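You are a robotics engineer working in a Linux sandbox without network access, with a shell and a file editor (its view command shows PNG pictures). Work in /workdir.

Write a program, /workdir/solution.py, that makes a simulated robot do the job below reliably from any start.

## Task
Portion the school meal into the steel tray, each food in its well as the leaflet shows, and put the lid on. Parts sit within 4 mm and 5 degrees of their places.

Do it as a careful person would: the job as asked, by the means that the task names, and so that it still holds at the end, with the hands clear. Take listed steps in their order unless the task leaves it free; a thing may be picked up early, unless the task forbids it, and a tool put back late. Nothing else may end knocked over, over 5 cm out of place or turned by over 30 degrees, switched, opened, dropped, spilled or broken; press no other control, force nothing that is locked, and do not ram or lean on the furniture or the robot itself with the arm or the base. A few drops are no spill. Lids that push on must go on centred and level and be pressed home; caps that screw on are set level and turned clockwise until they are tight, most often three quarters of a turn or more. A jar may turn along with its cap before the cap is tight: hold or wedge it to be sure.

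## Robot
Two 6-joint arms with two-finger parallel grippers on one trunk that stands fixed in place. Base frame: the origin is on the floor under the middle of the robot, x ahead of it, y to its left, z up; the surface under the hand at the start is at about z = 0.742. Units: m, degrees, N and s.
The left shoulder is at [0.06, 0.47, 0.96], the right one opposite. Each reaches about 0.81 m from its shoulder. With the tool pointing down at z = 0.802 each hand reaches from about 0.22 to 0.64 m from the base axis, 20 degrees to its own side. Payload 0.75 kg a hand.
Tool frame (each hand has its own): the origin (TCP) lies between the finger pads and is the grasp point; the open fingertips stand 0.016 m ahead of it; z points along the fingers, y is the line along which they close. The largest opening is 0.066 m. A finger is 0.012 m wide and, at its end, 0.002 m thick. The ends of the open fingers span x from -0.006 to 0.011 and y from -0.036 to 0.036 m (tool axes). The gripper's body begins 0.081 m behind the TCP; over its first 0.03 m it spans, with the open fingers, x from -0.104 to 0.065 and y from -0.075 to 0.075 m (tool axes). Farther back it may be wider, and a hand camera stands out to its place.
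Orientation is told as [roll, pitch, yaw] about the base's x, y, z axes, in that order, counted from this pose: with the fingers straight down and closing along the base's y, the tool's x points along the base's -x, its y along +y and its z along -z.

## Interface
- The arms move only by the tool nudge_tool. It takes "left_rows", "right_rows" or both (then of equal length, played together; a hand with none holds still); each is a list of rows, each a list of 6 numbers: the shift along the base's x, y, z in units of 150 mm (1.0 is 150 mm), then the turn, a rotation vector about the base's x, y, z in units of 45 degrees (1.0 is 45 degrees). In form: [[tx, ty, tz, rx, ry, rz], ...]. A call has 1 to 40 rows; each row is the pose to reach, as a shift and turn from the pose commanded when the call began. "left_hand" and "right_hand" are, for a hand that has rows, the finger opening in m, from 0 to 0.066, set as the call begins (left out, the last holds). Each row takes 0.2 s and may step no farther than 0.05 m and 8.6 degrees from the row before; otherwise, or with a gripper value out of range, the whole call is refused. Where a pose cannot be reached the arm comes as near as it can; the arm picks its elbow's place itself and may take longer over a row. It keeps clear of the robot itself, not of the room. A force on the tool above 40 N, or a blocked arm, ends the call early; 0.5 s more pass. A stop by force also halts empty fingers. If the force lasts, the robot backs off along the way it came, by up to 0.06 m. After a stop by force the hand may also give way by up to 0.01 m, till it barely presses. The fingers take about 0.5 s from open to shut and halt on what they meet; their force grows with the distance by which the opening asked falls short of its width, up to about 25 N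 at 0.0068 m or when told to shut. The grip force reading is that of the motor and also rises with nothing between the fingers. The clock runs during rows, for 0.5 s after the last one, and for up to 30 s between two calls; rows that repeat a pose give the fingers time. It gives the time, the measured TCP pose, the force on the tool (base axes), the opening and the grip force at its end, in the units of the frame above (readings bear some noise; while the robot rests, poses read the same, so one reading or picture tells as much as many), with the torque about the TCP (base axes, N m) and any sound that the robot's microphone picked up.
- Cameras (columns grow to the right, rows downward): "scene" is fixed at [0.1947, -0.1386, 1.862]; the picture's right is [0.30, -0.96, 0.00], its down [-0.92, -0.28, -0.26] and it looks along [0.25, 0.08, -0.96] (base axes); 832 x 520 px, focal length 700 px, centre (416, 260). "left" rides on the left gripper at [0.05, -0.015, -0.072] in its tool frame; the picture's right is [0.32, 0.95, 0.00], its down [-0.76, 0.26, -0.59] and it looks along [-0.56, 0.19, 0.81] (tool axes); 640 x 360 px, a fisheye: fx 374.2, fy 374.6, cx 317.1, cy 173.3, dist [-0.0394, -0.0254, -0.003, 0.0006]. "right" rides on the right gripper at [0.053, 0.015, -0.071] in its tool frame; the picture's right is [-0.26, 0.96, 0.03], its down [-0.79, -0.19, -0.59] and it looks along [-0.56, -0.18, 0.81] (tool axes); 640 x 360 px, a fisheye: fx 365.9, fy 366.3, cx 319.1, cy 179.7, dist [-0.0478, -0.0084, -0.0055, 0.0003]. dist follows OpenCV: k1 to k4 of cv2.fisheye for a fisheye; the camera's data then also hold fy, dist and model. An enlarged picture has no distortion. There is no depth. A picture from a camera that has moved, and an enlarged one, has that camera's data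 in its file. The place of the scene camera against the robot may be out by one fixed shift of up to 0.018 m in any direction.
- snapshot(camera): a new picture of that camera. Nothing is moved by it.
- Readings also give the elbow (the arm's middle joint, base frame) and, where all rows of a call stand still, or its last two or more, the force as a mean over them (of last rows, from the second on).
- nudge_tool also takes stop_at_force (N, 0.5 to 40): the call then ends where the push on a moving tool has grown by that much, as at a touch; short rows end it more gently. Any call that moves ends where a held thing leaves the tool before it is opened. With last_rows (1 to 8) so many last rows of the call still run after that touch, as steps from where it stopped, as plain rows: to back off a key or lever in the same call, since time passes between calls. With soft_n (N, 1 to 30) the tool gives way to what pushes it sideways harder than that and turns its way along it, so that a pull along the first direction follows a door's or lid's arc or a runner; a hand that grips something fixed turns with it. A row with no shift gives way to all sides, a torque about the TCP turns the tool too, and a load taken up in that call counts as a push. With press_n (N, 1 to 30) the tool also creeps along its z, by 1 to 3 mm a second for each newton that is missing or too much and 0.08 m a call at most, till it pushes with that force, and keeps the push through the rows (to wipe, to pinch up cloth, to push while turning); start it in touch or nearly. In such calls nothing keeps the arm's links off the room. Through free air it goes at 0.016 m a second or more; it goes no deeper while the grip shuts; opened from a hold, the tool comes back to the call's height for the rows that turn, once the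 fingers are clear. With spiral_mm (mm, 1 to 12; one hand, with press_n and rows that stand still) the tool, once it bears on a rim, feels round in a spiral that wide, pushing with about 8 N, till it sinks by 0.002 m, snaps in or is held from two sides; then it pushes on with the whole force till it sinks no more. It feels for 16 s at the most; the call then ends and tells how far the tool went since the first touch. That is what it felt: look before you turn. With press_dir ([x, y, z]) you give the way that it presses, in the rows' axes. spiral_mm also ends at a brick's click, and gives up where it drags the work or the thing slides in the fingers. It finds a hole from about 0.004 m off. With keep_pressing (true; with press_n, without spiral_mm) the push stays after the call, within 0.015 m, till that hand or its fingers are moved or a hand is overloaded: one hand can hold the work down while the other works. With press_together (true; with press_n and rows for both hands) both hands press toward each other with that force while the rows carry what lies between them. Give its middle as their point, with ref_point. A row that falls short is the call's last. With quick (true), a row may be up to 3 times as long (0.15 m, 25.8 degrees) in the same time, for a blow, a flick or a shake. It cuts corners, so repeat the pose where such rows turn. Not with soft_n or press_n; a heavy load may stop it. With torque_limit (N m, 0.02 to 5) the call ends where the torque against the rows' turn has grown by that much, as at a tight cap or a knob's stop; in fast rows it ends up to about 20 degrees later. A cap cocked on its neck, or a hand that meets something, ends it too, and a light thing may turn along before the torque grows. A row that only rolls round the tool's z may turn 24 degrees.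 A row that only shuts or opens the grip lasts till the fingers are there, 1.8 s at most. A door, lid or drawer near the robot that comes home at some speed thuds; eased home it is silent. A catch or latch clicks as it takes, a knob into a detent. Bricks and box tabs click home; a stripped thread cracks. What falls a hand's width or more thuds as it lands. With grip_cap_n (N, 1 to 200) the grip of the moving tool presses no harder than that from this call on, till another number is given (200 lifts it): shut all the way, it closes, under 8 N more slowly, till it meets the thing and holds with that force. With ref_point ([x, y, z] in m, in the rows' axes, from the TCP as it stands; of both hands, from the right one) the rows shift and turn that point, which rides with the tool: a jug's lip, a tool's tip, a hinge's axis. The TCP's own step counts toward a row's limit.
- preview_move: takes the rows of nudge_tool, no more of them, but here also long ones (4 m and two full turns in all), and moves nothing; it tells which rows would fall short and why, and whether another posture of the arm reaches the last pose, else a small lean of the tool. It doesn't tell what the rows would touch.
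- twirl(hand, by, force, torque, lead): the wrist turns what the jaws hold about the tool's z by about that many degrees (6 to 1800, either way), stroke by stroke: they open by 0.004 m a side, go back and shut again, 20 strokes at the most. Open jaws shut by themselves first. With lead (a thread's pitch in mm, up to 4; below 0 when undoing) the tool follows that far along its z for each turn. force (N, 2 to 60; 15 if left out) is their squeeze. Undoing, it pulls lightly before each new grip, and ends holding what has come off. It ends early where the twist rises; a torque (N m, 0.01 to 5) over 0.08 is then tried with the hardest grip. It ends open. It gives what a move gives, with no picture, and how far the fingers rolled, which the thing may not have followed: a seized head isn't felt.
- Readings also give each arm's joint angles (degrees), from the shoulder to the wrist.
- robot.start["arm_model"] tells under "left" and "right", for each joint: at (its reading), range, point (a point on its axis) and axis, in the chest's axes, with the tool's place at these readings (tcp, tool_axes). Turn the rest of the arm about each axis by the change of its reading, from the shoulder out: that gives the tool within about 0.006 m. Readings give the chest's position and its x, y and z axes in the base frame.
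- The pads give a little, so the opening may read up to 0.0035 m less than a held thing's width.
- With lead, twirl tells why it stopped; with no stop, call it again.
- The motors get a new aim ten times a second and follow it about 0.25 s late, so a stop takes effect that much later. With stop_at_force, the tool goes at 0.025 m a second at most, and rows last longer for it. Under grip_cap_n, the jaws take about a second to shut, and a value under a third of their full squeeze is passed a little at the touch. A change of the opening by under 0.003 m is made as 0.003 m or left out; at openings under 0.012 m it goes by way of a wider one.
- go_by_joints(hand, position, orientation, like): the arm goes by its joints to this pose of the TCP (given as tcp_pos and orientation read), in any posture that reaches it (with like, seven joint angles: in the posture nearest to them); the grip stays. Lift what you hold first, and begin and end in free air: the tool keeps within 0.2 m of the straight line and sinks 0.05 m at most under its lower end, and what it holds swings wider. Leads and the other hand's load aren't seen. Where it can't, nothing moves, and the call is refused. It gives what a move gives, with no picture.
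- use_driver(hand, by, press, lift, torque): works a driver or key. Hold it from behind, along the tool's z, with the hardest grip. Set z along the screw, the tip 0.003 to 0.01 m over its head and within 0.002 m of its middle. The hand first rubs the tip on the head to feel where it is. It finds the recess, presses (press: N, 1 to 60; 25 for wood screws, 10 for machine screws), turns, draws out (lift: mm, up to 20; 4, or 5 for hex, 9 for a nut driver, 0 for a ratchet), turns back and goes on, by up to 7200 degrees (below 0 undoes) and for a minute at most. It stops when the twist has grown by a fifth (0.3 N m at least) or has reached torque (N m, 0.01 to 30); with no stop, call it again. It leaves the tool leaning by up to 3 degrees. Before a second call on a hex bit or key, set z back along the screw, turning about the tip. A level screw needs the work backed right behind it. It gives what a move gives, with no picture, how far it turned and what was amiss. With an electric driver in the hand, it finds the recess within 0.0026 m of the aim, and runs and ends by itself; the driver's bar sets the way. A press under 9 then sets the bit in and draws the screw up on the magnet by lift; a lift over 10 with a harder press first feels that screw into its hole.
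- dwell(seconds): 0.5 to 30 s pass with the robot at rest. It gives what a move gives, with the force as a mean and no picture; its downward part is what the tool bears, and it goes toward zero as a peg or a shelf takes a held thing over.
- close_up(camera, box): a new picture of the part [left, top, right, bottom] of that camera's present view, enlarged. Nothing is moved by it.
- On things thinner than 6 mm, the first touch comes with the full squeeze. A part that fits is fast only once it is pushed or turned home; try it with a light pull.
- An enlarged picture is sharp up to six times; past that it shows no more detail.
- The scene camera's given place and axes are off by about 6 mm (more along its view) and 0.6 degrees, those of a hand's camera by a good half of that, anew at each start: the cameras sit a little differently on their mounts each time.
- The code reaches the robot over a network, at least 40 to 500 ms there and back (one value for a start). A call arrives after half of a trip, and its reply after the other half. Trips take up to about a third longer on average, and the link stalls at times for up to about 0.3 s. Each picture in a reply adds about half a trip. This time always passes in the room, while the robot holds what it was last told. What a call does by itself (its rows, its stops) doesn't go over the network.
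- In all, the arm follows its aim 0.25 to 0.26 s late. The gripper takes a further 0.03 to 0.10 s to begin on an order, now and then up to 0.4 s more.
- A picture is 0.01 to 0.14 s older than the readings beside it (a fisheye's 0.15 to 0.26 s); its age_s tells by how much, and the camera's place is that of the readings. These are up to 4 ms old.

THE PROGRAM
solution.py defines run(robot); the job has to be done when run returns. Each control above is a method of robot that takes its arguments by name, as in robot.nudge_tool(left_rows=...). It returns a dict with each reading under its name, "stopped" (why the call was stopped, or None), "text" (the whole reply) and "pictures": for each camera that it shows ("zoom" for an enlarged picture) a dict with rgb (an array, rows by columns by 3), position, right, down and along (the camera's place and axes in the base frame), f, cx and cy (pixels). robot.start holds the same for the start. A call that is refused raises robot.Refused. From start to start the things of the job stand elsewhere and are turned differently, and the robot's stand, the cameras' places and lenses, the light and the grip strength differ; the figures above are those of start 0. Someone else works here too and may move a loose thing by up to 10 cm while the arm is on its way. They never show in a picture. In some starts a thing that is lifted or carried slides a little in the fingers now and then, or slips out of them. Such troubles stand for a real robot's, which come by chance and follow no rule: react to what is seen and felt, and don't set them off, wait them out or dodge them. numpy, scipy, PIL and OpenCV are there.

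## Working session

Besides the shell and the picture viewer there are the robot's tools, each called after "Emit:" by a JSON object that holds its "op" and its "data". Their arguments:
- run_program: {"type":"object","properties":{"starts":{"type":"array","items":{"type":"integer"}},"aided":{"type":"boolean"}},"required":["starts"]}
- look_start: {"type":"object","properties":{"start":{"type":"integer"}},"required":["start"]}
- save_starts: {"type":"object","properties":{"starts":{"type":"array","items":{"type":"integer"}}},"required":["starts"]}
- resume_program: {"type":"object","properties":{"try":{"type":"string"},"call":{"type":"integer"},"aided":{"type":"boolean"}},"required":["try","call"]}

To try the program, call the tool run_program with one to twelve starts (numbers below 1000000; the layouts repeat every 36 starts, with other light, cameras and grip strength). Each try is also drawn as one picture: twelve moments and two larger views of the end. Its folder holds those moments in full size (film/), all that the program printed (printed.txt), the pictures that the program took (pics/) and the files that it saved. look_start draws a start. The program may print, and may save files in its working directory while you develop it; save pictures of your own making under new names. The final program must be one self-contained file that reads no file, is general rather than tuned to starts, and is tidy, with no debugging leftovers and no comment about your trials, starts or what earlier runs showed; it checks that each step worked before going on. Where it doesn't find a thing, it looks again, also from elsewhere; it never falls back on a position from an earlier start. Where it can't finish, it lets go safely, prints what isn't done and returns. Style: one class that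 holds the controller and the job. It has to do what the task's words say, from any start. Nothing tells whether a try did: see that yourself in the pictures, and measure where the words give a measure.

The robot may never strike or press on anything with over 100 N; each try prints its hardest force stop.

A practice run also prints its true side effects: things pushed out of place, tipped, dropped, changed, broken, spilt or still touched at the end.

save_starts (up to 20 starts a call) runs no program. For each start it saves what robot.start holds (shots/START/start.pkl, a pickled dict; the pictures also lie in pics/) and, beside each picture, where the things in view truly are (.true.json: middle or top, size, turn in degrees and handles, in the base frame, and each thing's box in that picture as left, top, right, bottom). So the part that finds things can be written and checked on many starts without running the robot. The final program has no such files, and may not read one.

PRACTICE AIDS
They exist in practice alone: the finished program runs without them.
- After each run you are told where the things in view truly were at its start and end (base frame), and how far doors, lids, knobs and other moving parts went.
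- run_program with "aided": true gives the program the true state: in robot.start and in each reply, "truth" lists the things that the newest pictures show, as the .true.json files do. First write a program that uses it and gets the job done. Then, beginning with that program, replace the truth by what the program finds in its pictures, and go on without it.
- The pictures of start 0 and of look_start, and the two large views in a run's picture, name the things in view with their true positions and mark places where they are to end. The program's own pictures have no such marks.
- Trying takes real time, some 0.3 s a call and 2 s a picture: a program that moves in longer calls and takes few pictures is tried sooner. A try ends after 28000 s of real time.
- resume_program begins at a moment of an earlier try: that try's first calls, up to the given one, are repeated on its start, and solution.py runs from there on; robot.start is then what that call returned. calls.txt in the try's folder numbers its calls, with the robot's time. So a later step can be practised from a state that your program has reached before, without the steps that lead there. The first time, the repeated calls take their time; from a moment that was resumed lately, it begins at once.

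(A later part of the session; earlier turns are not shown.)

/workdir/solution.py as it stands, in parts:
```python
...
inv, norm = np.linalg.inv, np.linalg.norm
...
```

```bash
cd /workdir && cat src/g_lid.py
```

```text
    # ------------------------------------------------------------------------------- the lid

    def seats(self):
        """The two poses in which the lid sits on the tray."""
        return self.tray.pose @ level(0, 0, (RIM - SKIRT) * self.tray.scale, np.array([0, 180]))

    def lid_ways(self):
        """The ways in which the right hand can take the lid and put it on, cheapest first."""
        grips = lid_grips(self.lid)
        taking = self.lid.pose @ np.array([[taking_lid(g, p) for p in TAKING] for g in grips])
        leaving = np.array([[leaving_lid(g, p) for p in LEAVING] for g in grips])
        self.chart(self.lid)
        paint(self.skyline, underside(self.lid, 1.12), int(1000 * body(self.lid)[:, 2].max()))
        for chart in self.charts:  # what dips into a well would drag the tray along
            paint(chart, underside(self.tray, 0.95), int(1000 * body(self.tray)[:, 2].max()))
        costs = [self.sequence_costs(taking, flipped) for flipped in (False, True)]
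        for chart in self.charts:
            paint(chart, underside(self.lid, 0.85), int(1000 * (self.lid.pose[2, 3] + SKIRT)))
            paint(chart, underside(self.tray, 1.08), int(self.ground.min()))
        ways = []
        for flipped, seat in product((False, True), self.seats()):
            take, leave = costs[flipped], self.sequence_costs(seat @ leaving, flipped)
            for i in np.flatnonzero(np.isfinite(take.min(1) + leave.min(1))):
                first = shift(z=0.04) @ taking[i, take[i].argmin(), -1]
                last = seat @ leaving[i, leave[i].argmin(), 0]
                held = thing_at('lid', inv(holding_lid(grips[i])), 1.06 * self.lid.scale)
                poses = self.raised(np.array([first] + between(first, last, 8)), held)
                joints = self.joints_for('right', poses, flipped)
                turning = np.abs(np.diff(joints, axis=0)).max()
                if in_range(joints).all() and turning < 36:
                    ways.append(SimpleNamespace(
                        cost=grips[i].cost + take[i].min() + leave[i].min() + turning / 4,
                        grip=grips[i], seat=seat, flipped=flipped,
                        taking=TAKING[take[i].argmin()], leaving=LEAVING[leave[i].argmin()]))
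        return sorted(ways, key=lambda way: way.cost)

    def lid_cost(self):
        """How hard it is to put the lid on, given that its stand may bar some of the ways."""
        return np.mean(([way.cost for way in self.lid_ways()] + [200] * 8)[:8])

    def sequence_costs(self, poses, flipped):
        """The cost of each sequence of poses, by grip and pitch."""
        lifted = shift(z=0.05) @ poses
        joints = self.joints_for('right', np.concatenate([poses, lifted], 2), flipped)
        steady = ((np.abs(np.diff(joints, axis=2)).max((2, 3)) < 60) & in_range(joints).all(2)
                  & (np.abs(joints[..., 4]).min(2) > 14))
        exact, lower = (self.effort('right', shift(z=-sag) @ poses, WIDE, flipped).max(2)
                        for sag in (0, 0.009))
        return np.where(steady, np.clip(lower, exact, exact + 50) + [0, 6, 22], np.inf)

    def way_under_lid(self, views):
        """Looks under the lid for a place that its stand leaves free; the hand waits there."""
        plan_middle = [*self.lid.pose[:2, 3], self.tray.pose[2, 3]]
        inward, across = np.linspace(0, BITE + 0.012, 15), np.linspace(-0.02, 0.02, 11)
        strip = np.transpose(grid(inward, across, [0]))
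        ways, views, last = self.lid_ways(), [without(view, [self.lid]) for view in views], None
        if not ways:
            raise RuntimeError('the lid is out of reach')
        for _ in range(8):
            plan = plan_view(views, plan_middle, (0.2, 0.2), 0.002)
            bare = np.max([np.where(trust > 0, likeness(rgb, 'table') > 0.5, -1)
                           for rgb, trust in plan.layers], 0)
            for way in ways:
                points = carry(self.lid.pose @ way.grip.edge @ turn('z', way.grip.heading), strip)
                under = bare[tuple(((points - plan.points[0, 0])[:, :2] / plan.cell).astype(int).T)]
                way.risk = 300 * np.mean(under == 0) + 30 * np.mean(under < 0)
            way = min(ways, key=lambda way: way.cost + way.risk - 5 * (way is last))
            self.say('under', way.cost, way.risk, last and last.risk, way.grip.edge[:2, 3], way.grip.heading, way.grip.roll, way.flipped, way.taking, way.leaving) #DEV
            if way is last:
                return way
            before = self.lid.pose @ taking_lid(way.grip, way.taking)[0]
            self.chart()
            self.travel('right', before, flipped=way.flipped, opening=WIDE)
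            self.settle('right', before, 0.002)
            self.say('before', difference(before, self.pose('right'))) #DEV
            views.append(without(self.picture('right'), [self.lid]))
            last = way
        raise RuntimeError('no free place was found under the lid')

    def see_held_lid(self):
        """Sees by the scene camera how the lid lies in the hand.

        From low down, the steel's reflections hide all but the lid's turn and a large slip."""
        held = self.held['right']
        lid = thing_at('lid', self.pose('right') @ held.pose, held.scale)
        view = self.look('scene', middle_of(lid), 0.21)
        low = steepness(view, lid) < 0.85
        for reach in (0.015, 0.04):
            seen = fit(lid, [view], np.array([0.3, 0.3, 0.1, 60, 60, 140, 0]) * reach, reach)
            self.note(lid, seen, view) #DEV
            shown = seen.seen < 0.15 or seen.match > 0.3 + (0.04 if low else 0.22) / self.ease()
            if shown and self.gap('right') > 0.002:
                hold = inv(self.pose('right')) @ seen.pose
                slip = (hold @ inv(held.pose))[:3, 3]
                held.pose = shift(*-slip) @ hold if low and norm(slip) < 0.015 else hold
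                return
        raise RuntimeError('the lid has slipped')

    def carry_lid(self, goal):
        """Moves the hand that holds the lid straight on, till it is above a pose."""
        poses = np.array([self.pose('right')] + between(self.pose('right'), goal, 24))
        self.glide('right', *self.raised(poses, self.held['right']), step=0.02, hold=3)

    def fetch_lid(self, way):
        """Takes the lid and leans it on the tray's far rim; on trouble, it is put back."""
        before, _, under, bearing = self.lid.pose @ taking_lid(way.grip, way.taking)
        self.confirm(self.lid)
        self.glide('right', under, step=0.008)
        self.glide('right', bearing, step=0.005)
        self.set_fingers('right', 0, hold=7, grip_cap_n=7)
        self.set_fingers('right', 0, grip_cap_n=200)
        self.say('shut', self.gap('right'), self.reading['right_grip_force'], difference(bearing, self.pose('right'))) #DEV
        held = self.held['right'] = thing_at('lid', inv(holding_lid(way.grip)), self.lid.scale)
        inward = (way.seat @ way.grip.edge)[:3, 0]
        goal = shift(*OVERSHOOT * inward) @ way.seat @ hinged(way.grip, way.leaving)
        try:
            self.glide('right', shift(z=0.04) @ bearing, step=0.006, hold=2)
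            self.see_held_lid()
            self.confirm(self.tray)
            self.carry_lid(goal @ inv(held.pose))
            for _ in range(2):
                self.see_held_lid()
                self.settle('right', shift(z=0.024) @ goal @ inv(held.pose), 0.0015, 3)
            self.glide('right', goal @ inv(held.pose), step=0.004)
        except RuntimeError:
            if self.gap('right') > 0.002:
                self.carry_lid(shift(z=0.04) @ bearing)
                self.glide('right', bearing, step=0.006)
                self.held['right'] = None
                self.set_fingers('right', WIDE)
                self.glide('right', under, before, step=0.006)
            raise

    def lower_lid(self, way):
        """Draws the lid back till its skirt hooks on the far rim, and lets it off the finger."""
        outward = -(way.seat @ way.grip.edge)[:3, 0]
        seat = shift(*0.004 * outward) @ way.seat  # the tray comes along a little
        _, lowered, at_rim, clear = seat @ leaving_lid(way.grip, way.leaving)
        paint(self.ground, underside(self.lid, 0.9), int(1000 * (self.lid.pose[2, 3] + SKIRT)))
        self.lid.pose, self.held['right'] = seat, None
        self.chart()
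        self.peek('down') #DEV
        self.glide('right', shift(*(OVERSHOOT + 0.012) * outward) @ self.pose('right'), step=0.003)
        self.peek('hooked') #DEV
        self.set_fingers('right', 0.02)
        self.set_fingers('right', WIDE)
        self.settle('right', lowered, 0.002, 2, step=0.004)
        self.peek('low') #DEV
        self.glide('right', at_rim, step=0.004)
        self.peek('rim') #DEV
        for further in (0, 0.025, 0.05):
            self.glide('right', shift(*further * outward) @ clear, step=0.004, hold=2)
            seen = fit(self.lid, [self.look('scene', middle_of(self.lid), 0.23)],
                       (0.02, 0.02, 0.002, 0, 0, 3, 0), 0.05)
            self.note(self.lid, seen, None) #DEV
            self.lid.pose = seen.pose
            if (seen.pose - seat)[:3, 3] @ outward < further + 0.022:
                break
        self.peek('out') #DEV
        self.chart()

    def point_at(self, points):
        """Brings the shut right hand over the first of these points; gives its poses at them."""
        yaw, lean = grid(np.arange(0, 360, 15), np.arange(-42, 43, 6))
        poses = shift(*points.T)[:, None] @ turn('z', yaw) @ TOOL_DOWN @ turn('y', lean)
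        cost = self.effort('right', shift(z=0.016) @ poses[0], 0) + (lean / 6) ** 2
        if not np.isfinite(cost.min()):
            raise RuntimeError('the hand does not reach the lid')
        poses = poses[:, cost.argmin()]
        self.travel('right', poses[0], opening=0, grip_cap_n=200)
        self.settle('right', shift(z=0.022) @ poses[0], 0.002)
        return poses

    def press_on(self, point, force):
        """Presses straight down on the lid with about this force; tells how far it stands proud."""
        pose, = self.point_at(point[None])
        self.glide('right', pose, step=0.004)
        joints = self.joints('right')
        nudged = self.pose('right', joints + np.eye(6))
        levers = (nudged - self.pose('right'))[:, 2, 3] / np.radians(1)
        resting = joints + joint_lag(joints)[0] + self.bias['right']
        aims = forward('right', resting - np.outer(np.linspace(0, force, 5), GIVE * levers))
        self.say('touch', difference(pose, self.pose('right'))) #DEV
        self.send('right', aims, hold=2)
        height = carry(self.pose('right'), hand_points(0))[:, 2].min()
        self.say('proud', height - point[2], difference(pose, self.pose('right')), self.reading['right_contact_force']) #DEV
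        self.send('right', aims[::-1])
        self.glide('right', shift(z=0.03) @ self.pose('right'), step=0.006)
        self.peek('off') #DEV
        return height - point[2]

    def push_lid(self, side):
        """Pushes the lid in a little from one side, given in its own axes."""
        edge = side * (half_size(self.lid) + [[0.024], [-0.004]]) - [0, 0, 0.002]
        start, end = self.point_at(carry(self.lid.pose, edge))
        self.glide('right', start, end, step=0.004)
        self.glide('right', shift(z=0.04) @ start)
        self.peek('pushed') #DEV

    def press_lid(self):
        """Feels at its corners whether the lid sits level, and presses it home. A lid that rides on
        the rim is lowest on the side that overhangs, and is pushed in from there."""
        corners = np.array([[1, 1, 0], [-1, 1, 0], [-1, -1, 0], [1, -1, 0]])
        half = half_size(self.lid)
        for _ in range(5):
            self.refind('right', self.lid)
            if not lies_in(self.lid, self.tray):
                raise RuntimeError('the lid is not on the tray')
            self.lid.pose[2, 3] = self.seats()[0, 2, 3]
            self.peek('press') #DEV
            offset = (self.lid.pose - self.tray.pose)[:2, 3]
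            self.relocate(self.tray, shift(*offset) @ self.tray.pose)
            spots = carry(self.lid.pose, corners * (half - 0.04) + [0, 0, half[2]])
            proud = np.array([self.press_on(spot, 11) for spot in spots])
            sides = (proud + np.roll(proud, 1)) / 2
            if np.abs(sides).max() < 0.004 and np.ptp(sides) < 0.0022:
                self.press_on(spots.mean(0), 25)
                self.peek('home') #DEV
                return
            self.push_lid((corners + np.roll(corners, 1, 0))[sides.argmin()] / 2)
        raise RuntimeError('the lid does not sit on the tray')
```

```bash
cd /workdir && cat src/h_run.py && cat src/c_plan.py
```

```text
    # ------------------------------------------------------------------------------- the job

    def set_up(self):
        views = self.calibrate()
        self.find_vessels(views)
        near = [view for view in views + self.inspect('right', middle_of(self.tray), 0.23)
                if view.camera != 'scene']
        spread = (0.004, 0.004, 0.006, 0, 0, 1, 0.02)
        tray = fit(self.tray, steep_views(near, self.tray), spread, 0.006, [self.lid])
        self.find_vessels(views, tray.pose[2, 3])
        self.say('tray', tray.pose[2, 3], tray.scale, tray.match, self.true(tray)['size'][1] / 0.285 if self.true(tray) else 0) #DEV
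        self.tray = tray
        self.pan_home = self.pan.pose

    def served(self, course, limit=1.0):
        """Whether a course lies in its place; covered food need only meet the task's own limit."""
        place = self.place_of(course)
        return any(misfit(food, place) < (1 if self.covered(food) else limit)
                   for food in self.foods if food.kind == MENU[course][0])

    def serve(self, course):
        """Brings one food to its place, and sets it again while it lies there too inexactly.

        Tells whether it already lay right."""
        kind, allowance = MENU[course][0], np.zeros(2)
        limits = [0.68, 0.44, 0.48, 0.56, 0.7, 0.9]  # of the misfit: as found, after each setting
        for moves in range(14):
            if self.served(course, limits[0]):
                return moves == 0
            if len(limits) == 1:
                break
            place = self.place_of(course)
            taken = [self.place_of(other) for other in range(len(MENU)) if other != course]
            wanted = [food for food in self.foods if food.kind == kind
                      and all(misfit(food, pose) > 1.4 for pose in taken)]
            wanted = [food for food in wanted if norm((food.pose - place)[:3, 3]) < 0.04] or wanted
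            way = self.find_way(wanted, course)
            if way:
                way.goal = shift(*allowance + ASIDE.get(kind, 0) * place[:2, 1]) @ way.goal
                again = lies_in(way.food, self.tray)
                self.transfer(way)
                if lies_in(self.foods[-1], self.tray):
                    limits.pop(0)
                    miss = (self.place_of(course) - self.foods[-1].pose)[:2, 3]
                    allowance = np.clip(allowance + 0.4 * again * miss, -0.0012, 0.0012)
        raise RuntimeError(f'the {kind} does not lie in its place')

    def find_way(self, wanted, course):
        """The next transfer toward serving one of these foods; None if a vessel was moved."""
        def best_move():
            return cheapest([self.plan_move(food, self.place_of(course)) for food in wanted])
        way = best_move()
        if way.cost > 2 * AWKWARD and fallen(wanted[0]):
            way = cheapest([way, self.plan_turning(wanted[0], self.place_of(course))])
            if np.isfinite(way.cost):
                return way
        if way.cost > AWKWARD:
            paths = self.slide_paths(self.pan, PAN_TURNS)
            if self.improve(self.pan, paths, self.fetching_costs(paths[:, -1], wanted),
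                            lambda: best_move().cost, 12):
                return self.find_in_pan()
            way = cheapest([way, self.plan_room(wanted, self.place_of(course))])
        if way.cost > 2 * AWKWARD:
            paths = self.slide_paths(self.tray, TRAY_TURNS)
            if self.improve(self.tray, paths, self.serving_costs(paths[:, -1], [course]),
                            lambda: best_move().cost):
                return None
        if not np.isfinite(way.cost):
            raise RuntimeError(f'no way was found to serve the {MENU[course][0]}')
        return way

    def portion(self):
        """Serves what isn't yet served, and leaves the pan at home and the tray fit for the lid."""
        self.survey()
        for _ in range(3):
            if not self.place_tray():
                break
        for course in range(len(MENU)):
            self.serve(course)
        for _ in range(3):  # setting one thing right may have stirred another
            self.return_pan()
            if self.lid_cost() > 2 * AWKWARD:
                self.improve(self.tray, self.slide_paths(self.tray, TRAY_TURNS), 0, self.lid_cost)
            self.survey()
            if all([self.serve(course) for course in range(len(MENU))]):
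                break

    def return_pan(self):
        for _ in range(3):
            turned = abs(yaw_of(inv(self.pan.pose) @ self.pan_home))
            if misfit(self.pan, self.pan_home) < 5 and turned < 18:
                return
            self.refind('left', self.pan)
            self.slide(self.pan, np.array(between(self.pan.pose, self.pan_home, 8)))
        raise RuntimeError('the pan is not back in its place')

    def pack(self):
        """Fills and covers the tray; the meal is checked anew before each try at the lid."""
        self.refind('right', self.lid)
        if not lies_in(self.lid, self.tray):
            self.portion()
            views = self.refind('right', self.lid)
            self.confirm(self.tray)
            self.refind('right', self.tray)
            way = self.way_under_lid(views)
            self.fetch_lid(way)
            self.lower_lid(way)

    def withdraw(self):
        """Sets down what is still held, lets go, and takes both hands away from the work."""
        for hand in HANDS:
            held, self.held[hand] = self.held[hand], None
            if held and self.gap(hand) > 0.002:
                points = carry(self.pose(hand), np.r_[body(held), hand_points(self.gap(hand))])
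                room = np.min(points[:, 2] - self.charts[MARGINS.index(0)][cells(points)] / 1000)
                self.glide(hand, shift(z=-max(room, 0)) @ self.pose(hand))
            if self.skyline is not None and not self.parked(hand):
                self.set_fingers(hand, max(self.gap(hand) + 0.008, 0.035))
                self.park(hand)
                self.jump(hand, self.parking[hand])

    def persist(self, step, tries):
        """Does a step, beginning it anew after any trouble; tells whether it got done."""
        for _ in range(tries):
            try:
                self.withdraw()
                step()
                return True
            except (RuntimeError, ValueError, IndexError, cv2.error, self.robot.Refused) as trouble:
                print(f'Trouble: {trouble}')
                self.mishaps.append(self.errand)
        return False

    def run(self):
        ready = self.persist(self.set_up, 3)
        covered = ready and self.persist(self.pack, 15)
        steps = [(f'serving the {kind}', ready and self.served(course))
                 for course, (kind, *_) in enumerate(MENU)]
        steps += [('putting the lid on', covered),
                  ('pressing the lid home', covered and self.persist(self.press_lid, 4)),
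                  ('putting the pan back', not ready or self.persist(self.return_pan, 3)),
                  ('clearing the hands', self.persist(self.withdraw, 3))]
        undone = [name for name, done in steps if not done]
        print('Not done: ' + ', '.join(undone) if undone else 'The meal is packed.')


# ---------------------------------------------------------------------------------- planning

# The leaflet's steps in their order: each food with the place of its foot in the tray.
MENU = [('rice', 51.8, -42.4, 0), ('rice', 4.9, -42.4, 0), ('rice', 98.6, -42.4, 0),
        ('corn', -85.6, 49.4, 0), ('drumstick', 88.6, 48.7, 0),
        ('melon', -81.0, -41.5, 0), ('tempeh', 0.8, 49.6, 0), ('tempeh', 0.8, 49.6, 16)]
ASIDE = {'drumstick': 0.0008, 'melon': -0.0009}  # wide food is aimed this far off the divider
# The holds on each food: where the pads bear (x and z), the hand's yaw, the width, and a cost.
HOLDS = {'rice': [(0, 20, 0, 45.5, 0)], 'corn': [(0, 21, 0, 47, 0)],
         'tempeh': [(0, 9.5, 0, 38.5, 0), (0, 12, 0, 38.5, 14)],
         'drumstick': [(x, z, yaw, 45, cost)
                       for x, z, cost in ((-14, 15.5, 0), (-14, 16.5, 8), (-9, 18, 24))
                       for yaw in (0, 180)],
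         'melon': [(-1.5, 14.5, yaw, 42.5, 0) for yaw in (0, 180)]
         + [(-1.5, 14.5, yaw, 58.5, 12) for yaw in (90, 270)]}
GENTLE, EMPTY = 5, 0.02  # the grip on food in newtons; the opening under which none is held
MAP_CORNER, MAP_CELLS = np.array([-0.2, -1.2]), (1300, 2100)  # the map has cells of 1 mm
MARGINS = (-5, -2, 0, 1, 2, 4, 7)
CROWDING = np.array([np.inf, 140, 45, 25, 15, 8, 3, 0])  # cost by the number of margins kept
AWKWARD = 60  # the cost of a move above which it pays to shift other things first
# The shifts and turns by which a vessel may slide; the small ones lie closer together.
SLIDES = 0.07 * np.sinh(np.linspace(-1.9, 1.9, 31))
TRAY_TURNS = 33 * np.sinh(np.linspace(-2, 2, 27))
PAN_TURNS = np.arange(-24, 25, 8)
TRUNK = np.transpose(grid((-0.2, 0.188), (-0.6, 0.6), [0.87]))
# The lid is taken from the side, one finger over and one under it.
SIDEWAYS = turn('y', 90) @ turn('z', 90)
BITE, DROOP, SKIRT, OVERSHOOT = 0.046, 4.0, 0.006, 0.005
# Styles of taking and leaving the lid: the hand's pitch when open and when shut, and for leaving
# also the fingertip's height over the rim in millimetres.
TAKING = np.array([[18, 8], [30, 14], [42, 20]])
LEAVING = np.array([[20, 13, 11], [28, 15, 12], [30, 19, 21]])


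def cheapest(ways):
    return min(ways, key=lambda way: way.cost, default=SimpleNamespace(cost=np.inf))


def hand_points(opening):
    """Points on the fingers, and a little outside the gripper's rail, housing, camera and wrist."""
    depths = np.r_[0:0.051:0.005, 0.06, 0.075]
    blocks = [((-0.033, 0.033), np.linspace(-0.08, 0.08, 5), (-0.093, -0.135)),
              ((-0.13, -0.1, -0.065), (-0.04, 0.04), (-0.1, -0.17)),
              ((0.05, 0.08), (-0.04, 0.04), (-0.07, -0.12)),
              ((-0.04, 0.04), (-0.04, 0.04), (-0.2, -0.25))]
    return np.vstack([finger_points(opening, side, depths) for side in (-1, 1)]
                     + [np.transpose(grid(*block)) for block in blocks])


def food_grips(food):
    """Hand poses on a food, in rows that are alike by its symmetry; each row's width and cost."""
    leans = np.arange(-108, 109, 6) if fallen(food) else np.arange(-48, 49, 6)
    hold, lean, cant = grid(range(len(HOLDS[food.kind])), leans, (-6, 0, 6))
    x, z, yaw, width, cost = np.array(HOLDS[food.kind])[hold].T
    size = food.scale / 1000
    grips = (level(x * size, 0, z * size, yaw) @ TOOL_DOWN @ turn('x', cant) @ turn('y', lean)
             @ shift(z=0.0055))
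    return (turn('z', np.arange(0, 360, PERIOD[food.kind])) @ grips[:, None], size * width[:, None],
            cost + np.minimum((lean / 10) ** 2 + (lean / 24) ** 4, 45) + 3 * np.abs(cant))


def vessel_grips(vessel):
    """Hand poses that pinch the tray's rim or dividers, or the pan's wall, and their costs."""
    if vessel.kind == 'tray':
        spots = np.array([(x, DIVIDER, 0) for x in (0, 0.02, 0.075, 0.1)]
                         + [(x, 0.045, 90) for x in (-0.137, -0.0447, 0.0447, 0.137)]
                         + [(x, -0.044, 90) for x in (-0.137, 0.137)]
                         + [(0, 0.098, 0), (0, -0.098, 0)])
        height, cant = RIM - 0.016, 0
    else:
        along = np.linspace(-0.1, 0.1, 7)
        spots = np.array([spot for a in along for s in (-1, 1)
                          for spot in ((a * 1.15, s * 0.134, 90 + 90 * s), (s * 0.149, a, 90 * s))])
        height, cant = 0.01, 20
    spot, flip, lean = grid(range(len(spots)), (0, 180), np.arange(-40, 41, 10))
    x, y, yaw = spots[spot].T
    return (level(x * vessel.scale, y * vessel.scale, height * vessel.scale, yaw) @ turn('x', cant)
            @ TOOL_DOWN @ turn('y', lean) @ turn('z', flip)), (lean / 10) ** 2


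def lid_grips(lid):
    """Ways to take the lid, each with a frame on its edge whose x points inward."""
    side, along, heading, roll = grid((0, 90, 180, 270), np.linspace(-0.1, 0.1, 11),
                                      np.arange(-45, 46, 15), (0, 180))
    depth, length = half_size(lid)[np.array([side // 90 % 2, 1 - side // 90 % 2])]
    lever = along * np.cos(np.radians(heading)) + depth * np.sin(np.radians(heading))
    return [SimpleNamespace(edge=turn('z', side[i]) @ shift(-depth[i], along[i]),
                            across=2 * depth[i], heading=heading[i], roll=roll[i],
                            cost=(heading[i] / 8) ** 2 + (lever[i] / 0.012) ** 2)
            for i in np.flatnonzero((np.abs(lever) < 0.07) & (np.abs(along) < length - 0.045))]


def at_edge(grip, x, z, pitch, opening=WIDE):
    """The hand's pose in the frame of the lid's edge, with its lower fingertip at x and z."""
    return (turn('z', grip.heading) @ shift(x, 0, z) @ turn('y', pitch) @ shift(z=opening / 2)
            @ SIDEWAYS @ turn('z', grip.roll))


def taking_lid(grip, style):
    """Hand poses in the lid's frame: before its edge, halfway in, under it, and bearing it."""
    slope, _ = np.radians(style)
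    inward = np.r_[np.linspace(-0.03, BITE * np.cos(slope), 3), BITE]
    up = np.r_[np.linspace(-0.01, -0.004 - BITE * np.sin(slope), 3), 0.0028 * style[1] - 0.014]
    return grip.edge @ at_edge(grip, inward, up, style[[0, 0, 0, 1]])


def holding_lid(grip):
    """The pose of the shut hand in the lid's frame."""
    return grip.edge @ at_edge(grip, BITE, 0.004, -DROOP, 0.009)


def hinged(grip, style):
    """The lid's pose relative to its seat, when it leans on the rim opposite the grip."""
    hinge = grip.edge @ shift(grip.across - 0.005, 0, SKIRT)
    return shift(z=-0.004) @ hinge @ turn('y', style[1] + DROOP) @ inv(hinge)


def leaving_lid(grip, style):
    """Hand poses in the seat's frame: holding the lid hinged up, lowered, at its edge, and clear.

    The hand pitches down only at the end, since the lid would slide inward on a steep finger."""
    finger = at_edge(grip, 0.02, SKIRT + style[2] / 1000, np.maximum(style[0], [0, 0, 36]))
    return np.array([hinged(grip, style) @ holding_lid(grip),
                     *grip.edge @ shift(np.array([0, -0.024, -0.055])) @ finger])


def underside(thing, part=1.0):
    """Points all over a thing's foot."""
    x, y = grid(*[np.linspace(-part, part, int(h / 0.012) + 2) * h for h in half_size(thing)[:2]])
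    return carry(thing.pose, np.c_[x, y, 0 * x])


def rim_of(vessel):
    """Points round a vessel, in its own frame."""
    foot = carry(inv(vessel.pose), underside(vessel))
    sides = np.sum(np.abs(foot[:, :2]) > 0.99 * half_size(vessel)[:2], 1, keepdims=True)
    return (foot * np.where(sides == 2, 0.96, 1))[sides[:, 0] > 0]


def stretch(hand, wrists, spare=0.0):
    """The cost of having the wrist at these points; infinite where it can't rise from there."""
    span = spare + np.maximum(*[norm(wrists + [0, 0, up] - SHOULDER[hand], axis=-1)
                                for up in (0, 0.06)])
    roomy = norm((wrists - SHOULDER[hand])[..., :2], axis=-1) > 0.15 + spare
    return np.where(roomy & (span < 0.6), 600 * np.maximum(span - 0.589, 0), np.inf)


def wrist_of(poses):
    return (poses @ inv(TIP) @ shift(z=-WRIST))[..., :3, 3]


def cells(points):
    index = np.clip((points[..., :2] - MAP_CORNER) * 1000 + 0.5, 0, np.subtract(MAP_CELLS, 1))
    return tuple(np.moveaxis(index.astype(np.int32), -1, 0))


def paint(chart, points, value):
    cv2.fillConvexPoly(chart, cv2.convexHull(np.c_[cells(points)[::-1]]), value)


def grown(chart, cell_count):
    """A map with its high parts widened, or narrowed for a count below zero."""
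    brush = cv2.getStructuringElement(cv2.MORPH_ELLIPSE, (2 * abs(cell_count) + 1,) * 2)
    return (cv2.dilate if cell_count > 0 else cv2.erode)(chart, brush)


def relief(table, things):
    """A map of heights in millimetres, with these things standing on a table of that height."""
    chart = np.full(MAP_CELLS, table, np.int16)
    for thing in things:
        layers = [body(thing)]
        for depth in np.linspace(0, 1, 10) if thing.kind in ('tray', 'pan') else ():
            if thing.kind == 'tray':
                inset, z = 1000 * WELL_TAPER * depth, 1000 * (RIM + (WELL_FLOOR - RIM) * depth)
                hollows = [ring(a - inset, b - inset, r - inset, z, x, y)
                           for a, b, r, x, y in HOLLOWS]
            else:
                inset, z = 6 + 14 * depth, 1000 * (PAN_RIM + (PAN_FLOOR - PAN_RIM) * depth)
                hollows = [ring(160 - inset, 145 - inset, 29 - inset, z)]
            layers += [carry(thing.pose, hollow * thing.scale) for hollow in hollows]
        for points in layers:
            paint(chart, points, int(1000 * points[:, 2].max()))
    return chart


def crowding(charts, poses, openings):
    """The cost of each hand pose by how close it comes to things, given a map for each margin."""
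    shut, spread = hand_points(0), hand_points(1) - hand_points(0)
    costs = np.zeros(len(poses))
    for part in in_parts(np.arange(len(poses)), 2000):
        points = carry(poses[part], shut + spread * openings[part, None, None])
        where, heights = cells(points), 1000 * points[..., 2]
        costs[part] = CROWDING[sum(np.all(heights > chart[where], -1) for chart in charts)]
    return costs


def map_table(views, height, things):
    """Maps of the table top and of the ground's height, on which unknown things count as tall."""
    half = np.array(MAP_CELLS) / 2000
    plan = plan_view([without(view, things) for view in views], (*MAP_CORNER + half, height), half,
                     0.005)
    known = np.zeros(MAP_CELLS, np.uint8)
    for thing in things:
        paint(known, body(thing), 1)
    green = cv2.resize(evidence(plan, 'table'), MAP_CELLS[::-1])
    area = (green > 0.6).astype(np.uint8) | grown(known, 25)
    parts, _ = ndimage.label(grown(grown(area, -15), 15))
    top = np.zeros(MAP_CELLS, np.uint8)
    bare = (parts == parts[cells(things[0].pose[:3, 3])]) & (green > 0.6)
    cv2.fillConvexPoly(top, cv2.convexHull(cv2.findNonZero(bare.astype(np.uint8))), 1)
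    behind = np.maximum.accumulate(top) & (np.arange(MAP_CELLS[1]) > cells(SHOULDER['right'])[1])
    clutter = grown(grown((top | behind) & (green < 0.35) & (grown(known, 15) == 0), -25), 33)
    ground = int(1000 * height) + 300 * clutter.astype(np.int16)
    paint(ground, TRUNK, int(1000 * TRUNK[0, 2]))
    return top, ground
```

```bash
cd /workdir && cat dev/t114.py && wc v/replay540.py && cut -c1-220 v/replay540.py | head -40 && sed -n 968,985p runs/045_start540/calls.txt | cut -c1-250
```

```text
"""t114.py run first last: writes solution.py that replays these logged calls and prints the truth"""
from off import *
L=slim(sys.argv[1])['log'];C=[(i,L[i][0],L[i][1]) for i in range(int(sys.argv[2]),int(sys.argv[3])+1) if L[i][0]!='close_up']
for i,n,kw in C:print(i,len(kw['right_rows']),{k:v for k,v in kw.items() if k!='right_rows'},(np.array(kw['right_rows'][-1])*np.repeat([150,45],3)).round(0),L[i][2]['right_contact_force'],L[i][2]['right_finger_gap'],[l for l in L[i][2]['text'].split('\n') if 'sound' in l or 'heard' in l])
open('solution.py','w').write('C=%r\n'%C+'''
def peek(robot,tag):
    T={t['name']:t for t in robot.snapshot(camera='scene')['truth']}
    print(tag,*[(n[-4:],[round(1e3*x) for x in T[n]['centre']],round(T[n]['yaw']),T[n]['tilt']) for n in ('school meal tray','school meal tray lid','corn cob piece') if n in T])
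def run(robot):
    peek(robot,0)
    for i,n,kw in C:
        getattr(robot,n)(**kw);peek(robot,i)
''')
   9  294 5430 v/replay540.py
C=[(974, 'nudge_tool', {'right_rows': [[0.007017895268152849, -0.02226486924890044, 0.03971325298811834, 0.01245399053505766, -0.011030514584246117, -0.005281085306657176], [0.006864373522311729, -0.03968857196450737, 0.

def peek(robot,tag):
    T={t['name']:t for t in robot.snapshot(camera='scene')['truth']}
    print(tag,*[(n[-4:],[round(1e3*x) for x in T[n]['centre']],round(T[n]['yaw']),T[n]['tilt']) for n in ('school meal tray','school meal tray lid','corn cob piece') if n in T])
def run(robot):
    peek(robot,0)
    for i,n,kw in C:
        getattr(robot,n)(**kw);peek(robot,i)
968 2714.9 s nudge_tool
969 2715.3 s close_up
970 2717.4 s nudge_tool
971 2719.1 s nudge_tool
972 2721.8 s nudge_tool
973 2722.5 s close_up
974 2725.2 s nudge_tool
975 2725.7 s close_up
976 2727.7 s nudge_tool
977 2729.4 s nudge_tool
978 2733.8 s nudge_tool
979 2734.2 s close_up
980 2737.4 s nudge_tool
981 2737.9 s close_up
982 2741.5 s nudge_tool
983 2742.1 s close_up
984 2742.8 s close_up
985 2752.1 s nudge_tool
```

```bash
cd /workdir && cat src/d_class.py
```

```text
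class MealPacker:
    """Controller and job. A step that can't be done raises RuntimeError."""

    def __init__(self, robot):
        self.robot = robot
        self.reading = robot.start
        self.errors = np.zeros(len(ERROR_SIZE))
        self.aim = {hand: self.read_tcp(hand) for hand in HANDS}
        self.bias = {hand: np.zeros(6) for hand in HANDS}
        self.mount = {hand: inv(self.aim[hand]) @ self.stated_pose(robot.start['pictures'][hand])
                      for hand in HANDS}
        self.gain = {camera: np.ones(3) for camera in HANDS + ('scene',)}
        # An arm on the scene camera's side parks farther back, out of its view.
        eye = robot.start['pictures']['scene']['position']
        self.parking = {hand: PARKED_BACK if eye[1] / SHOULDER[hand][1] > 1.35 else PARKED
                        for hand in HANDS}
        self.tray = self.pan = self.pan_home = self.lid = None
        self.table_top = self.ground = self.charts = self.skyline = None
        self.foods = []
        self.held = dict.fromkeys(HANDS)  # the thing in each hand, posed in the hand's frame
        self.errand = None, None  # the hand that was last sent somewhere, and to which posture
        self.mishaps = []  # the errands that ended in trouble

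    # -------------------------------------------------------------------------------- moving

    def read_tcp(self, hand):
        spin = Rotation.from_euler('xyz', self.reading[hand + '_orientation'], degrees=True)
        return frame(self.reading[hand + '_tcp_pos'], spin) @ TOOL_DOWN

    def flipped(self, hand):
        return self.reading[hand + '_joint angles'][5] < 0

    def joints(self, hand):
        return inverse(hand, self.read_tcp(hand), self.flipped(hand))

    def gap(self, hand):
        return self.reading[hand + '_finger_gap']

    def arm_errors(self, hand):
        """An arm's joint offsets, the move that sets its base right, and its camera's error."""
        offsets, base, camera = self.errors[:-6].reshape(2, 3, 6)[HANDS.index(hand)]
        return offsets, displaced(shift(*SHOULDER[hand]), base) @ shift(*-SHOULDER[hand]), camera

    def pose(self, hand, joints=None):
        """Where the hand truly is, now or at these joint readings."""
        offsets, base, _ = self.arm_errors(hand)
        joints = self.joints(hand) if joints is None else joints
        return base @ forward(hand, joints + offsets) @ TIP

    def joints_for(self, hand, pose, flipped=False):
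        offsets, base, _ = self.arm_errors(hand)
        return inverse(hand, inv(base) @ pose @ inv(TIP), flipped, 0.6035) - offsets

    def jump(self, hand, joints):
        """Goes to a posture by the joints, after which the commanded pose is known exactly."""
        tcp = forward(hand, joints)
        angles = Rotation.from_matrix((tcp @ TOOL_DOWN)[:3, :3]).as_euler('xyz', degrees=True)
        self.reading = self.robot.go_by_joints(
            hand=hand, position=tcp[:3, 3].tolist(), orientation=angles.tolist(),
            like=np.insert(joints, 2, 0).tolist())
        self.aim[hand] = tcp

    def send(self, hand, aims, opening=None, hold=0, **options):
        """Commands these TCP poses in turn and holds the last for so many rows."""
        path, last = [], self.aim[hand]
        for aim in aims:
            step = difference(last, aim)
            path += between(last, aim, int(max(norm(step[:3]) / 0.048, norm(step[3:]) / 8.2)) + 1)
            last = aim
        path += [last] * hold
        if opening is not None:
            options[hand + '_hand'] = float(np.clip(opening, 0, WIDE))
        for first in range(0, len(path), 40):
            part = path[first:first + 40]
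            rows = [difference(self.aim[hand], p) / np.repeat([0.15, 45], 3) for p in part]
            options[hand + '_rows'] = np.array(rows).tolist()
            self.reading = self.robot.nudge_tool(**options)
            self.aim[hand] = part[-1]
            if self.reading['stopped'] or 'out of reach' in self.reading['text']:
                self.aim[hand] = self.read_tcp(hand)
                raise RuntimeError(self.reading['stopped'] or f'the {hand} arm fell short')

    def swing(self, hand, joints, **options):
        """Moves through free air, all joints turning evenly."""
        start = inverse(hand, self.aim[hand], self.flipped(hand))
        end = joints + joint_lag(joints)[0] + self.bias[hand]
        poses = forward(hand, np.linspace(start, end, 21))
        steps = np.array([difference(a, b) for a, b in zip(poses, poses[1:])])
        shifts, spins = norm(steps[:, :3], axis=1), norm(steps[:, 3:], axis=1)
        count = int(20 * max(shifts.max() / 0.046, spins.max() / 8)) + 2
        self.send(hand, forward(hand, np.linspace(start, end, count)[1:]), **options)

    def track(self, hand, goals, step):
        """Joint angles along straight lines through the goals; None if the arm can't follow."""
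        poses = [self.pose(hand)]
        for goal in goals:
            change = difference(poses[-1], goal)
            count = int(max(norm(change[:3]), norm(change[3:]) / 300) / step) + 1
            poses += between(poses[-1], goal, count)
        path = self.joints_for(hand, np.array(poses), self.flipped(hand))
        steady = np.abs(np.diff(path, axis=0)).max() < 40
        return path if steady and in_range(path, -JOINT_RESERVE).all() else None

    def glide(self, hand, *goals, step=0.012, hold=1, **options):
        """Moves in straight lines through the goals, leading each joint by its lag on the way."""
        path = self.track(hand, goals, step)
        if path is None:
            raise RuntimeError(f'the {hand} arm has no way to its goal')
        side, aims = np.zeros(6), []
        for before, joints in zip(path, path[1:]):
            side = np.clip(side + (joints - before) / 0.1, -1, 1)
            sag, friction = joint_lag(joints)
            aims.append(joints + sag + side * friction)
        aims += [aims[-1], path[-1] + sag]
        self.send(hand, forward(hand, aims + self.bias[hand]), hold=hold, **options)

    def settle(self, hand, goal, within=0.001, tries=5, **options):
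        """Glides to a pose in free air and corrects till the readings agree with it.

        Height counts for less than place, and small corrections are left to the wrist."""
        aim, weights, bias = goal, np.array([1, 1, 0.5]), self.bias[hand]
        for _ in range(tries):
            self.glide(hand, aim, **options)
            pose = self.pose(hand)
            error = difference(pose, goal)
            size = max(norm(weights * error[:3]), norm(error[3:]) / 1800)
            if size > 0.012:
                raise RuntimeError(f'the {hand} hand did not arrive')
            miss = self.joints_for(hand, aim, self.flipped(hand)) - self.joints(hand)
            self.bias[hand] = np.clip(self.bias[hand] + 0.25 * miss, bias - 0.3, bias + 0.3)
            if size < within:
                break
            lever = pose[:3, 3] - wrist_of(pose)
            left = lever / weights ** 2 * (lever @ error[:3]) / np.sum((lever / weights) ** 2)
            spin = np.degrees(np.cross(lever, error[:3] - left)) + lever * (lever @ error[3:])
            swivel = np.r_[error[:3] - left, spin / (lever @ lever)]
            by_wrist = norm(weights * left) < 0.8 * within and norm(swivel[3:] - error[3:]) < 1.2
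            aim = displaced(pose, swivel) if by_wrist else goal
        self.tally.append((_ + 1, *error)) #DEV

    def raised(self, poses, load=None, margin=0.018):
        """A row of hand poses, lifted into an arch that clears everything on the map."""
        points = carry(poses, np.vstack([hand_points(WIDE)] + ([underside(load)] if load else [])))
        below = self.skyline[cells(points)] / 1000
        heights = poses[:, 2, 3] + np.maximum(below + margin - points[..., 2], 0).max(1)
        rising, falling = np.maximum.accumulate(heights), np.maximum.accumulate(heights[::-1])[::-1]
        heights = np.minimum(rising, falling)
        return shift(z=heights - poses[:, 2, 3]) @ poses

    def arch(self, hand, end, margin=0.018):
        """Poses that lead over everything on the map to a posture, or to just above it."""
        start = self.joints(hand)
        count = int(np.abs(end - start) @ [0.3, 0.2, 0.2, 0.1, 0.1, 0.13]) + 2
        return self.raised(self.pose(hand, np.linspace(start, end, count)), self.held[hand], margin)

    def travel(self, hand, goal, margin=0.018, flipped=False, **options):
        """Goes over everything on the map to a pose, or to the lowest clear place above it.

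        Where the wrist can't turn on the way, it is turned high above the table."""
        end = self.joints_for(hand, goal, flipped)
        self.errand = hand, end
        poses = self.arch(hand, end, margin)
        if flipped != self.flipped(hand) or self.track(hand, poses, 0.035) is None:
            self.glide(hand, *self.arch(hand, np.r_[ALOFT[:3], self.joints(hand)[3:]]), step=0.035)
            if flipped != self.flipped(hand):
                side = np.array([1, 1, 1, 1, -1, 1])
                self.swing(hand, ALOFT if flipped else ALOFT * side)
                self.jump(hand, ALOFT * side if flipped else ALOFT)
            self.swing(hand, np.r_[ALOFT[:3], end[3:]], hold=1)
            poses = self.arch(hand, end, margin)
        self.glide(hand, *poses, step=0.035, hold=2, **options)

    def wariness(self, hand, joints):
        """A cost for postures like those that have led to trouble."""
        return sum(12 * (np.abs(joints - posture).max(-1) < 15)
                   for which, posture in self.mishaps if which == hand)

    def set_fingers(self, hand, opening, hold=3, **options):
        self.send(hand, [], opening, hold, **options)

    def parked(self, hand):
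        return np.abs(self.joints(hand) - self.parking[hand]).max() < 5

    def park(self, hand):
        if not self.parked(hand):
            self.travel(hand, self.pose(hand, self.parking[hand]), margin=0.04)

    # ------------------------------------------------------------------------------- cameras

    @staticmethod
    def stated_pose(picture):
        axes = np.c_[picture['right'], picture['down'], picture['along']]
        return frame(picture['position'], Rotation.from_matrix(axes))

    def camera_on_hand(self, hand):
        return inv(TIP) @ displaced(self.mount[hand], self.arm_errors(hand)[2])

    def camera_pose(self, view):
        if view.camera == 'scene':
            return displaced(view.stated, self.errors[-6:])
        return self.pose(view.camera, view.joints) @ self.camera_on_hand(view.camera)

    def limbs(self, hand):
        """Convex bodies round the fingers, gripper, forearm and upper arm."""
        points = hand_points(self.gap(hand))
        fingers = (points[:, 2] > -0.08) & (np.abs(points[:, 0]) < 0.04)
        cube = np.transpose(grid(*[(-0.04, 0.04)] * 3))
        wrist, elbow = wrist_of(self.pose(hand)) + cube, self.reading[hand + '_elbow'] + cube
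        return [carry(self.pose(hand), points[fingers]), carry(self.pose(hand), points[~fingers]),
                np.r_[wrist, elbow], np.r_[elbow, SHOULDER[hand] + cube]]

    def picture(self, camera, middle=(0, -0.3), half=1.1):
        """An enlarged picture of a window that is given in tangents from the camera's axis."""
        lens = self.robot.start['pictures'][camera]
        size = np.array(np.shape(lens['rgb'])[1::-1])
        aspect = size[1] / size[0] if camera == 'scene' else 0.02
        corners = np.array(middle) + np.outer([-half, half], [1, aspect])
        if camera != 'scene':
            tangent = norm(corners, axis=1, keepdims=True)
            corners *= np.arctan(tangent) / tangent
        box = np.sort([lens['cx'], lens['cy']] + lens['f'] * corners, 0)
        extent = np.clip(box[1] - box[0], 24, size)
        first = np.clip(box.mean(0) - extent / 2, 0, size - extent)
        reply = self.robot.close_up(camera=camera, box=[int(b) for b in (*first, *first + extent)])
        shot = reply['pictures']['zoom']
        view = SimpleNamespace(camera=camera, raw=np.asarray(shot['rgb'], np.uint8),
                               stated=self.stated_pose(shot), focal=shot['f'],
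                               centre=np.array([shot['cx'], shot['cy']]) - 0.5)
        if camera == 'scene':
            view.limbs = self.limbs('left') + self.limbs('right')
        else:
            view.opening = self.gap(camera)
            view.joints = inverse(camera, view.stated @ inv(self.mount[camera]),
                                  self.flipped(camera))
        return self.develop(view)

    def develop(self, view):
        """Gives a picture its true pose and colours, and a mask that leaves the robot out."""
        view.pose = self.camera_pose(view)
        view.gain = self.gain[view.camera].astype(np.float32)
        view.mask = np.ones(view.raw.shape[:2], np.uint8)
        if view.camera == 'scene':
            for limb in view.limbs:
                blank_out(view, limb)
        else:
            view.hand_pose = self.pose(view.camera, view.joints)
            for side in (-1, 1):
                finger = finger_points(view.opening, side, (0, 0.07, 0.085))
                blank_out(view, carry(view.hand_pose, finger))
            view.mask = cv2.erode(view.mask, np.ones((3, 3)), iterations=int(view.focal / 70))
        return view

    def look(self, camera, target, radius):
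        """A picture centred on a point, showing about that radius round it."""
        if camera == 'scene':
            stated = self.stated_pose(self.robot.start['pictures'][camera])
            eye = displaced(stated, self.errors[-6:])
        else:
            eye = self.pose(camera) @ self.camera_on_hand(camera)
        x, y, z = carry(inv(eye), np.array([target]))[0]
        if camera == 'scene':
            return self.picture(camera, (x / z, y / z), 1.6 * radius / z)
        above = max(-y / z - 0.47, 0)  # a window's middle can't lie above the fisheye's picture
        return self.picture(camera, (x / z, y / z + above), min(1.1 * (radius / z + above), 1.2))

    def viewpoint(self, hand, target, height, unlike=None):
        """Joint angles that show a point to the hand's camera, beside the fingers, from above."""
        bearing = np.degrees(np.arctan2(*(target - SHOULDER[hand])[1::-1]))
        slant, yaw = grid((0, 12, 24, 36, 48), np.arange(-180, 180, 15))
        poses = (level(*target, bearing) @ turn('y', -slant) @ level(0, 0, height, yaw)
                 @ TOOL_DOWN @ turn('y', 6) @ shift(*-self.camera_on_hand(hand)[:3, 3]))
        joints = self.joints_for(hand, poses)
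        cost = slant + 0.1 * np.abs(joints[:, 3]) + 0.03 * np.abs(joints[:, 5])
        cost += 0.05 * np.abs(joints - self.joints(hand)).max(1) + self.wariness(hand, joints)
        if unlike is not None:
            cost += 40 * (np.abs(joints[:, 5] - unlike[5]) < 70)
        usable = (in_range(joints, 3) & (joints[:, 2] > 29) & (joints[:, 4] > 15)
                  & (np.abs(joints[:, 3]) < 100))
        if not usable.any():
            raise RuntimeError(f'the {hand} hand finds no place to look from')
        return joints[np.argmin(np.where(usable, cost, np.inf))]

    def overlook(self, hand, target, radius, height=0.36, unlike=None, aside=0.0):
        self.park(OTHER[hand])
        joints = self.viewpoint(hand, target + aside, height, unlike)
        self.travel(hand, self.pose(hand, joints), margin=0.04)
        return self.look(hand, target, radius)

    def inspect(self, hand, target, radius, apart=0.0):
        """Two pictures from above, with the hand turned between them, and one of the scene."""
        aside = np.cross(target - SHOULDER[hand], [0, 0, 1])
        aside *= apart / 2 / norm(aside)
        first = self.overlook(hand, target, radius, aside=aside)
        second = self.overlook(hand, target, radius, unlike=first.joints, aside=-aside)
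        self.park(hand)
        return [first, second, self.look('scene', target, radius)]

    def scene_pictures(self):
        """The scene camera's whole view, in four enlarged quarters."""
        lens = self.robot.start['pictures']['scene']
        field = np.array([lens['cx'], lens['cy']]) / lens['f']
        return [self.picture('scene', field * quarter, 0.55 * field[0])
                for quarter in product((-0.45, 0.45), repeat=2)]

    # --------------------------------------------------------------------------- calibration

    def calibrate(self):
        """Finds the errors of arms and cameras from features that many pictures have in common."""
        for hand in HANDS:
            self.jump(hand, self.joints(hand))
            self.swing(hand, self.parking[hand])
        views = self.scene_pictures()
        for hand in HANDS:
            for joints in CALIBRATION_POSTURES:
                self.swing(hand, joints, hold=3, opening=WIDE)
                views.append(self.picture(hand))
            self.swing(hand, self.parking[hand])
        self.solve_errors(views)
        self.balance_colours(views)
        return views

    def solve_errors(self, views):
        matches = self.match_features(views)
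        for scale in (0.1, 0.05, 0.03, 0.02, 0.01, 0.006, 0.004, 0.003, 0.002, 0.002, 0.002):
            now, miss, slopes = self.errors, self.ray_misses(views, matches), []
            for nudge in np.diag(ERROR_SIZE):
                self.errors = now + 0.01 * nudge
                slopes.append((self.ray_misses(views, matches) - miss) / 0.01)
            weighted = np.array(slopes) / ((0.002 + scale / 2) * (1 + (miss / scale) ** 2)) ** 2
            step = np.linalg.solve(weighted @ np.transpose(slopes) + np.eye(len(now)),
                                   weighted @ miss + now / ERROR_SIZE)
            self.errors = now - step * ERROR_SIZE
        if np.sum(np.abs(self.ray_misses(views, matches)) < 0.002) < 300:
            raise RuntimeError('the cameras could not be calibrated')

    def balance_colours(self, views):
        """Makes the fingers grey in the hands' pictures, and the scene's colours agree."""
        for hand in HANDS:
            fingers = np.vstack([v.raw[v.mask == 0][::20] for v in views if v.camera == hand]) + 1.0
            self.gain[hand] = 1 / np.median(fingers / fingers.mean(1, keepdims=True), 0)
        self.gain['scene'] = np.ones(3)
        plan = plan_view([self.develop(view) for view in views], *WORK_AREA, 0.01)
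        tints, seen = [], True
        for cameras in (HANDS, ('scene',)):
            total = sum(rgb * trust[..., None] for (rgb, trust), view in zip(plan.layers, views)
                        if view.camera in cameras) + 1e-3
            tints.append(total / total.mean(2, keepdims=True))
            seen = seen & (total.min(2) > 10)
        self.gain['scene'] = np.median((tints[0] / tints[1])[seen], 0)
        for view in views:
            self.develop(view)

    @staticmethod
    def match_features(views):
        """Rows of two view numbers and the two rays under which they show the same feature."""
        sift = cv2.SIFT_create(1800, contrastThreshold=0.02, enable_precise_upscale=True)
        found, matches = {}, []
        for i, view in enumerate(views):
            spots, codes = sift.detectAndCompute(cv2.cvtColor(view.raw, cv2.COLOR_RGB2GRAY),
                                                 view.mask)
            if len(spots) > 10:
                found[i] = (rays(view, np.array([spot.pt for spot in spots])),
                            np.sqrt(codes / codes.sum(1, keepdims=True)))
        for i, j in combinations(found, 2):
            if norm(views[i].pose[:3, 3] - views[j].pose[:3, 3]) < 0.03:
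                continue
            apart = 1 - found[i][1] @ found[j][1].T
            nearest = apart.argmin(1)
            best, second = np.partition(apart, 1, axis=1)[:, :2].T
            good = (apart.argmin(0)[nearest] == np.arange(len(best))) & (best < 0.64 * second)
            matches.append(np.c_[np.tile([i, j], (good.sum(), 1)), found[i][0][good],
                                 found[j][0][nearest[good]]])
        return np.vstack(matches)

    def ray_misses(self, views, matches):
        """The angle, in radians, by which each pair of matched rays fails to meet."""
        poses = np.array([self.camera_pose(view) for view in views])
        first, second = poses[matches[:, :2].T.astype(int)]
        a = np.einsum('nij,nj->ni', first[:, :3, :3], matches[:, 2:5])
        b = np.einsum('nij,nj->ni', second[:, :3, :3], matches[:, 5:8])
        baseline = second[:, :3, 3] - first[:, :3, 3]
        across_a, across_b = np.cross(baseline, a), np.cross(baseline, b)
        return np.sum(across_a * b, 1) / np.sqrt(np.sum(across_a ** 2 + across_b ** 2, 1))
```

```bash
cd /workdir && python - <<'E'
src=open('v/replay540.py').read()
head=src.split('\n')[0]
exec(head)
for i,n,kw in C: print(i,len(kw['right_rows']),{k:v for k,v in kw.items() if k!='right_rows'})
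open('solution.py','w').write(head+'''
import numpy as np
from scipy.spatial.transform import Rotation as R
def peek(robot,tag,r=None):
    T={t['name']:t for t in robot.snapshot(camera='scene')['truth']}
    print(tag,*[(n[-4:],[round(1e3*x,1) for x in T[n]['centre']],round(T[n]['yaw'],1),T[n]['tilt']) for n in ('school meal tray','school meal tray lid') if n in T], r and ([round(1e3*x) for x in r['right_tcp_pos']],r['right_contact_force']))
def run(robot):
    peek(robot,0)
    for i,n,kw in C:
        if i<978:
            r=getattr(robot,n)(**kw);peek(robot,i,r)
        elif i==978:
            last=np.zeros(6)
            rows=np.array(kw['right_rows'])
            for k in range(1,len(rows),2):
                rr=[np.r_[x[:3]-last[:3],(R.from_rotvec(x[3:]*45,degrees=True)*R.from_rotvec(last[3:]*45,degrees=True).inv()).as_rotvec(degrees=True)/45].tolist() for x in rows[k-1:k+1]]
                last=rows[k]
                r=robot.nudge_tool(right_rows=rr);peek(robot,k,r)
                robot.snapshot(camera='right')
''')
E
```

```text
974 8 {}
976 3 {'right_hand': 0.02}
977 3 {'right_hand': 0.066}
978 16 {}
980 10 {}
```

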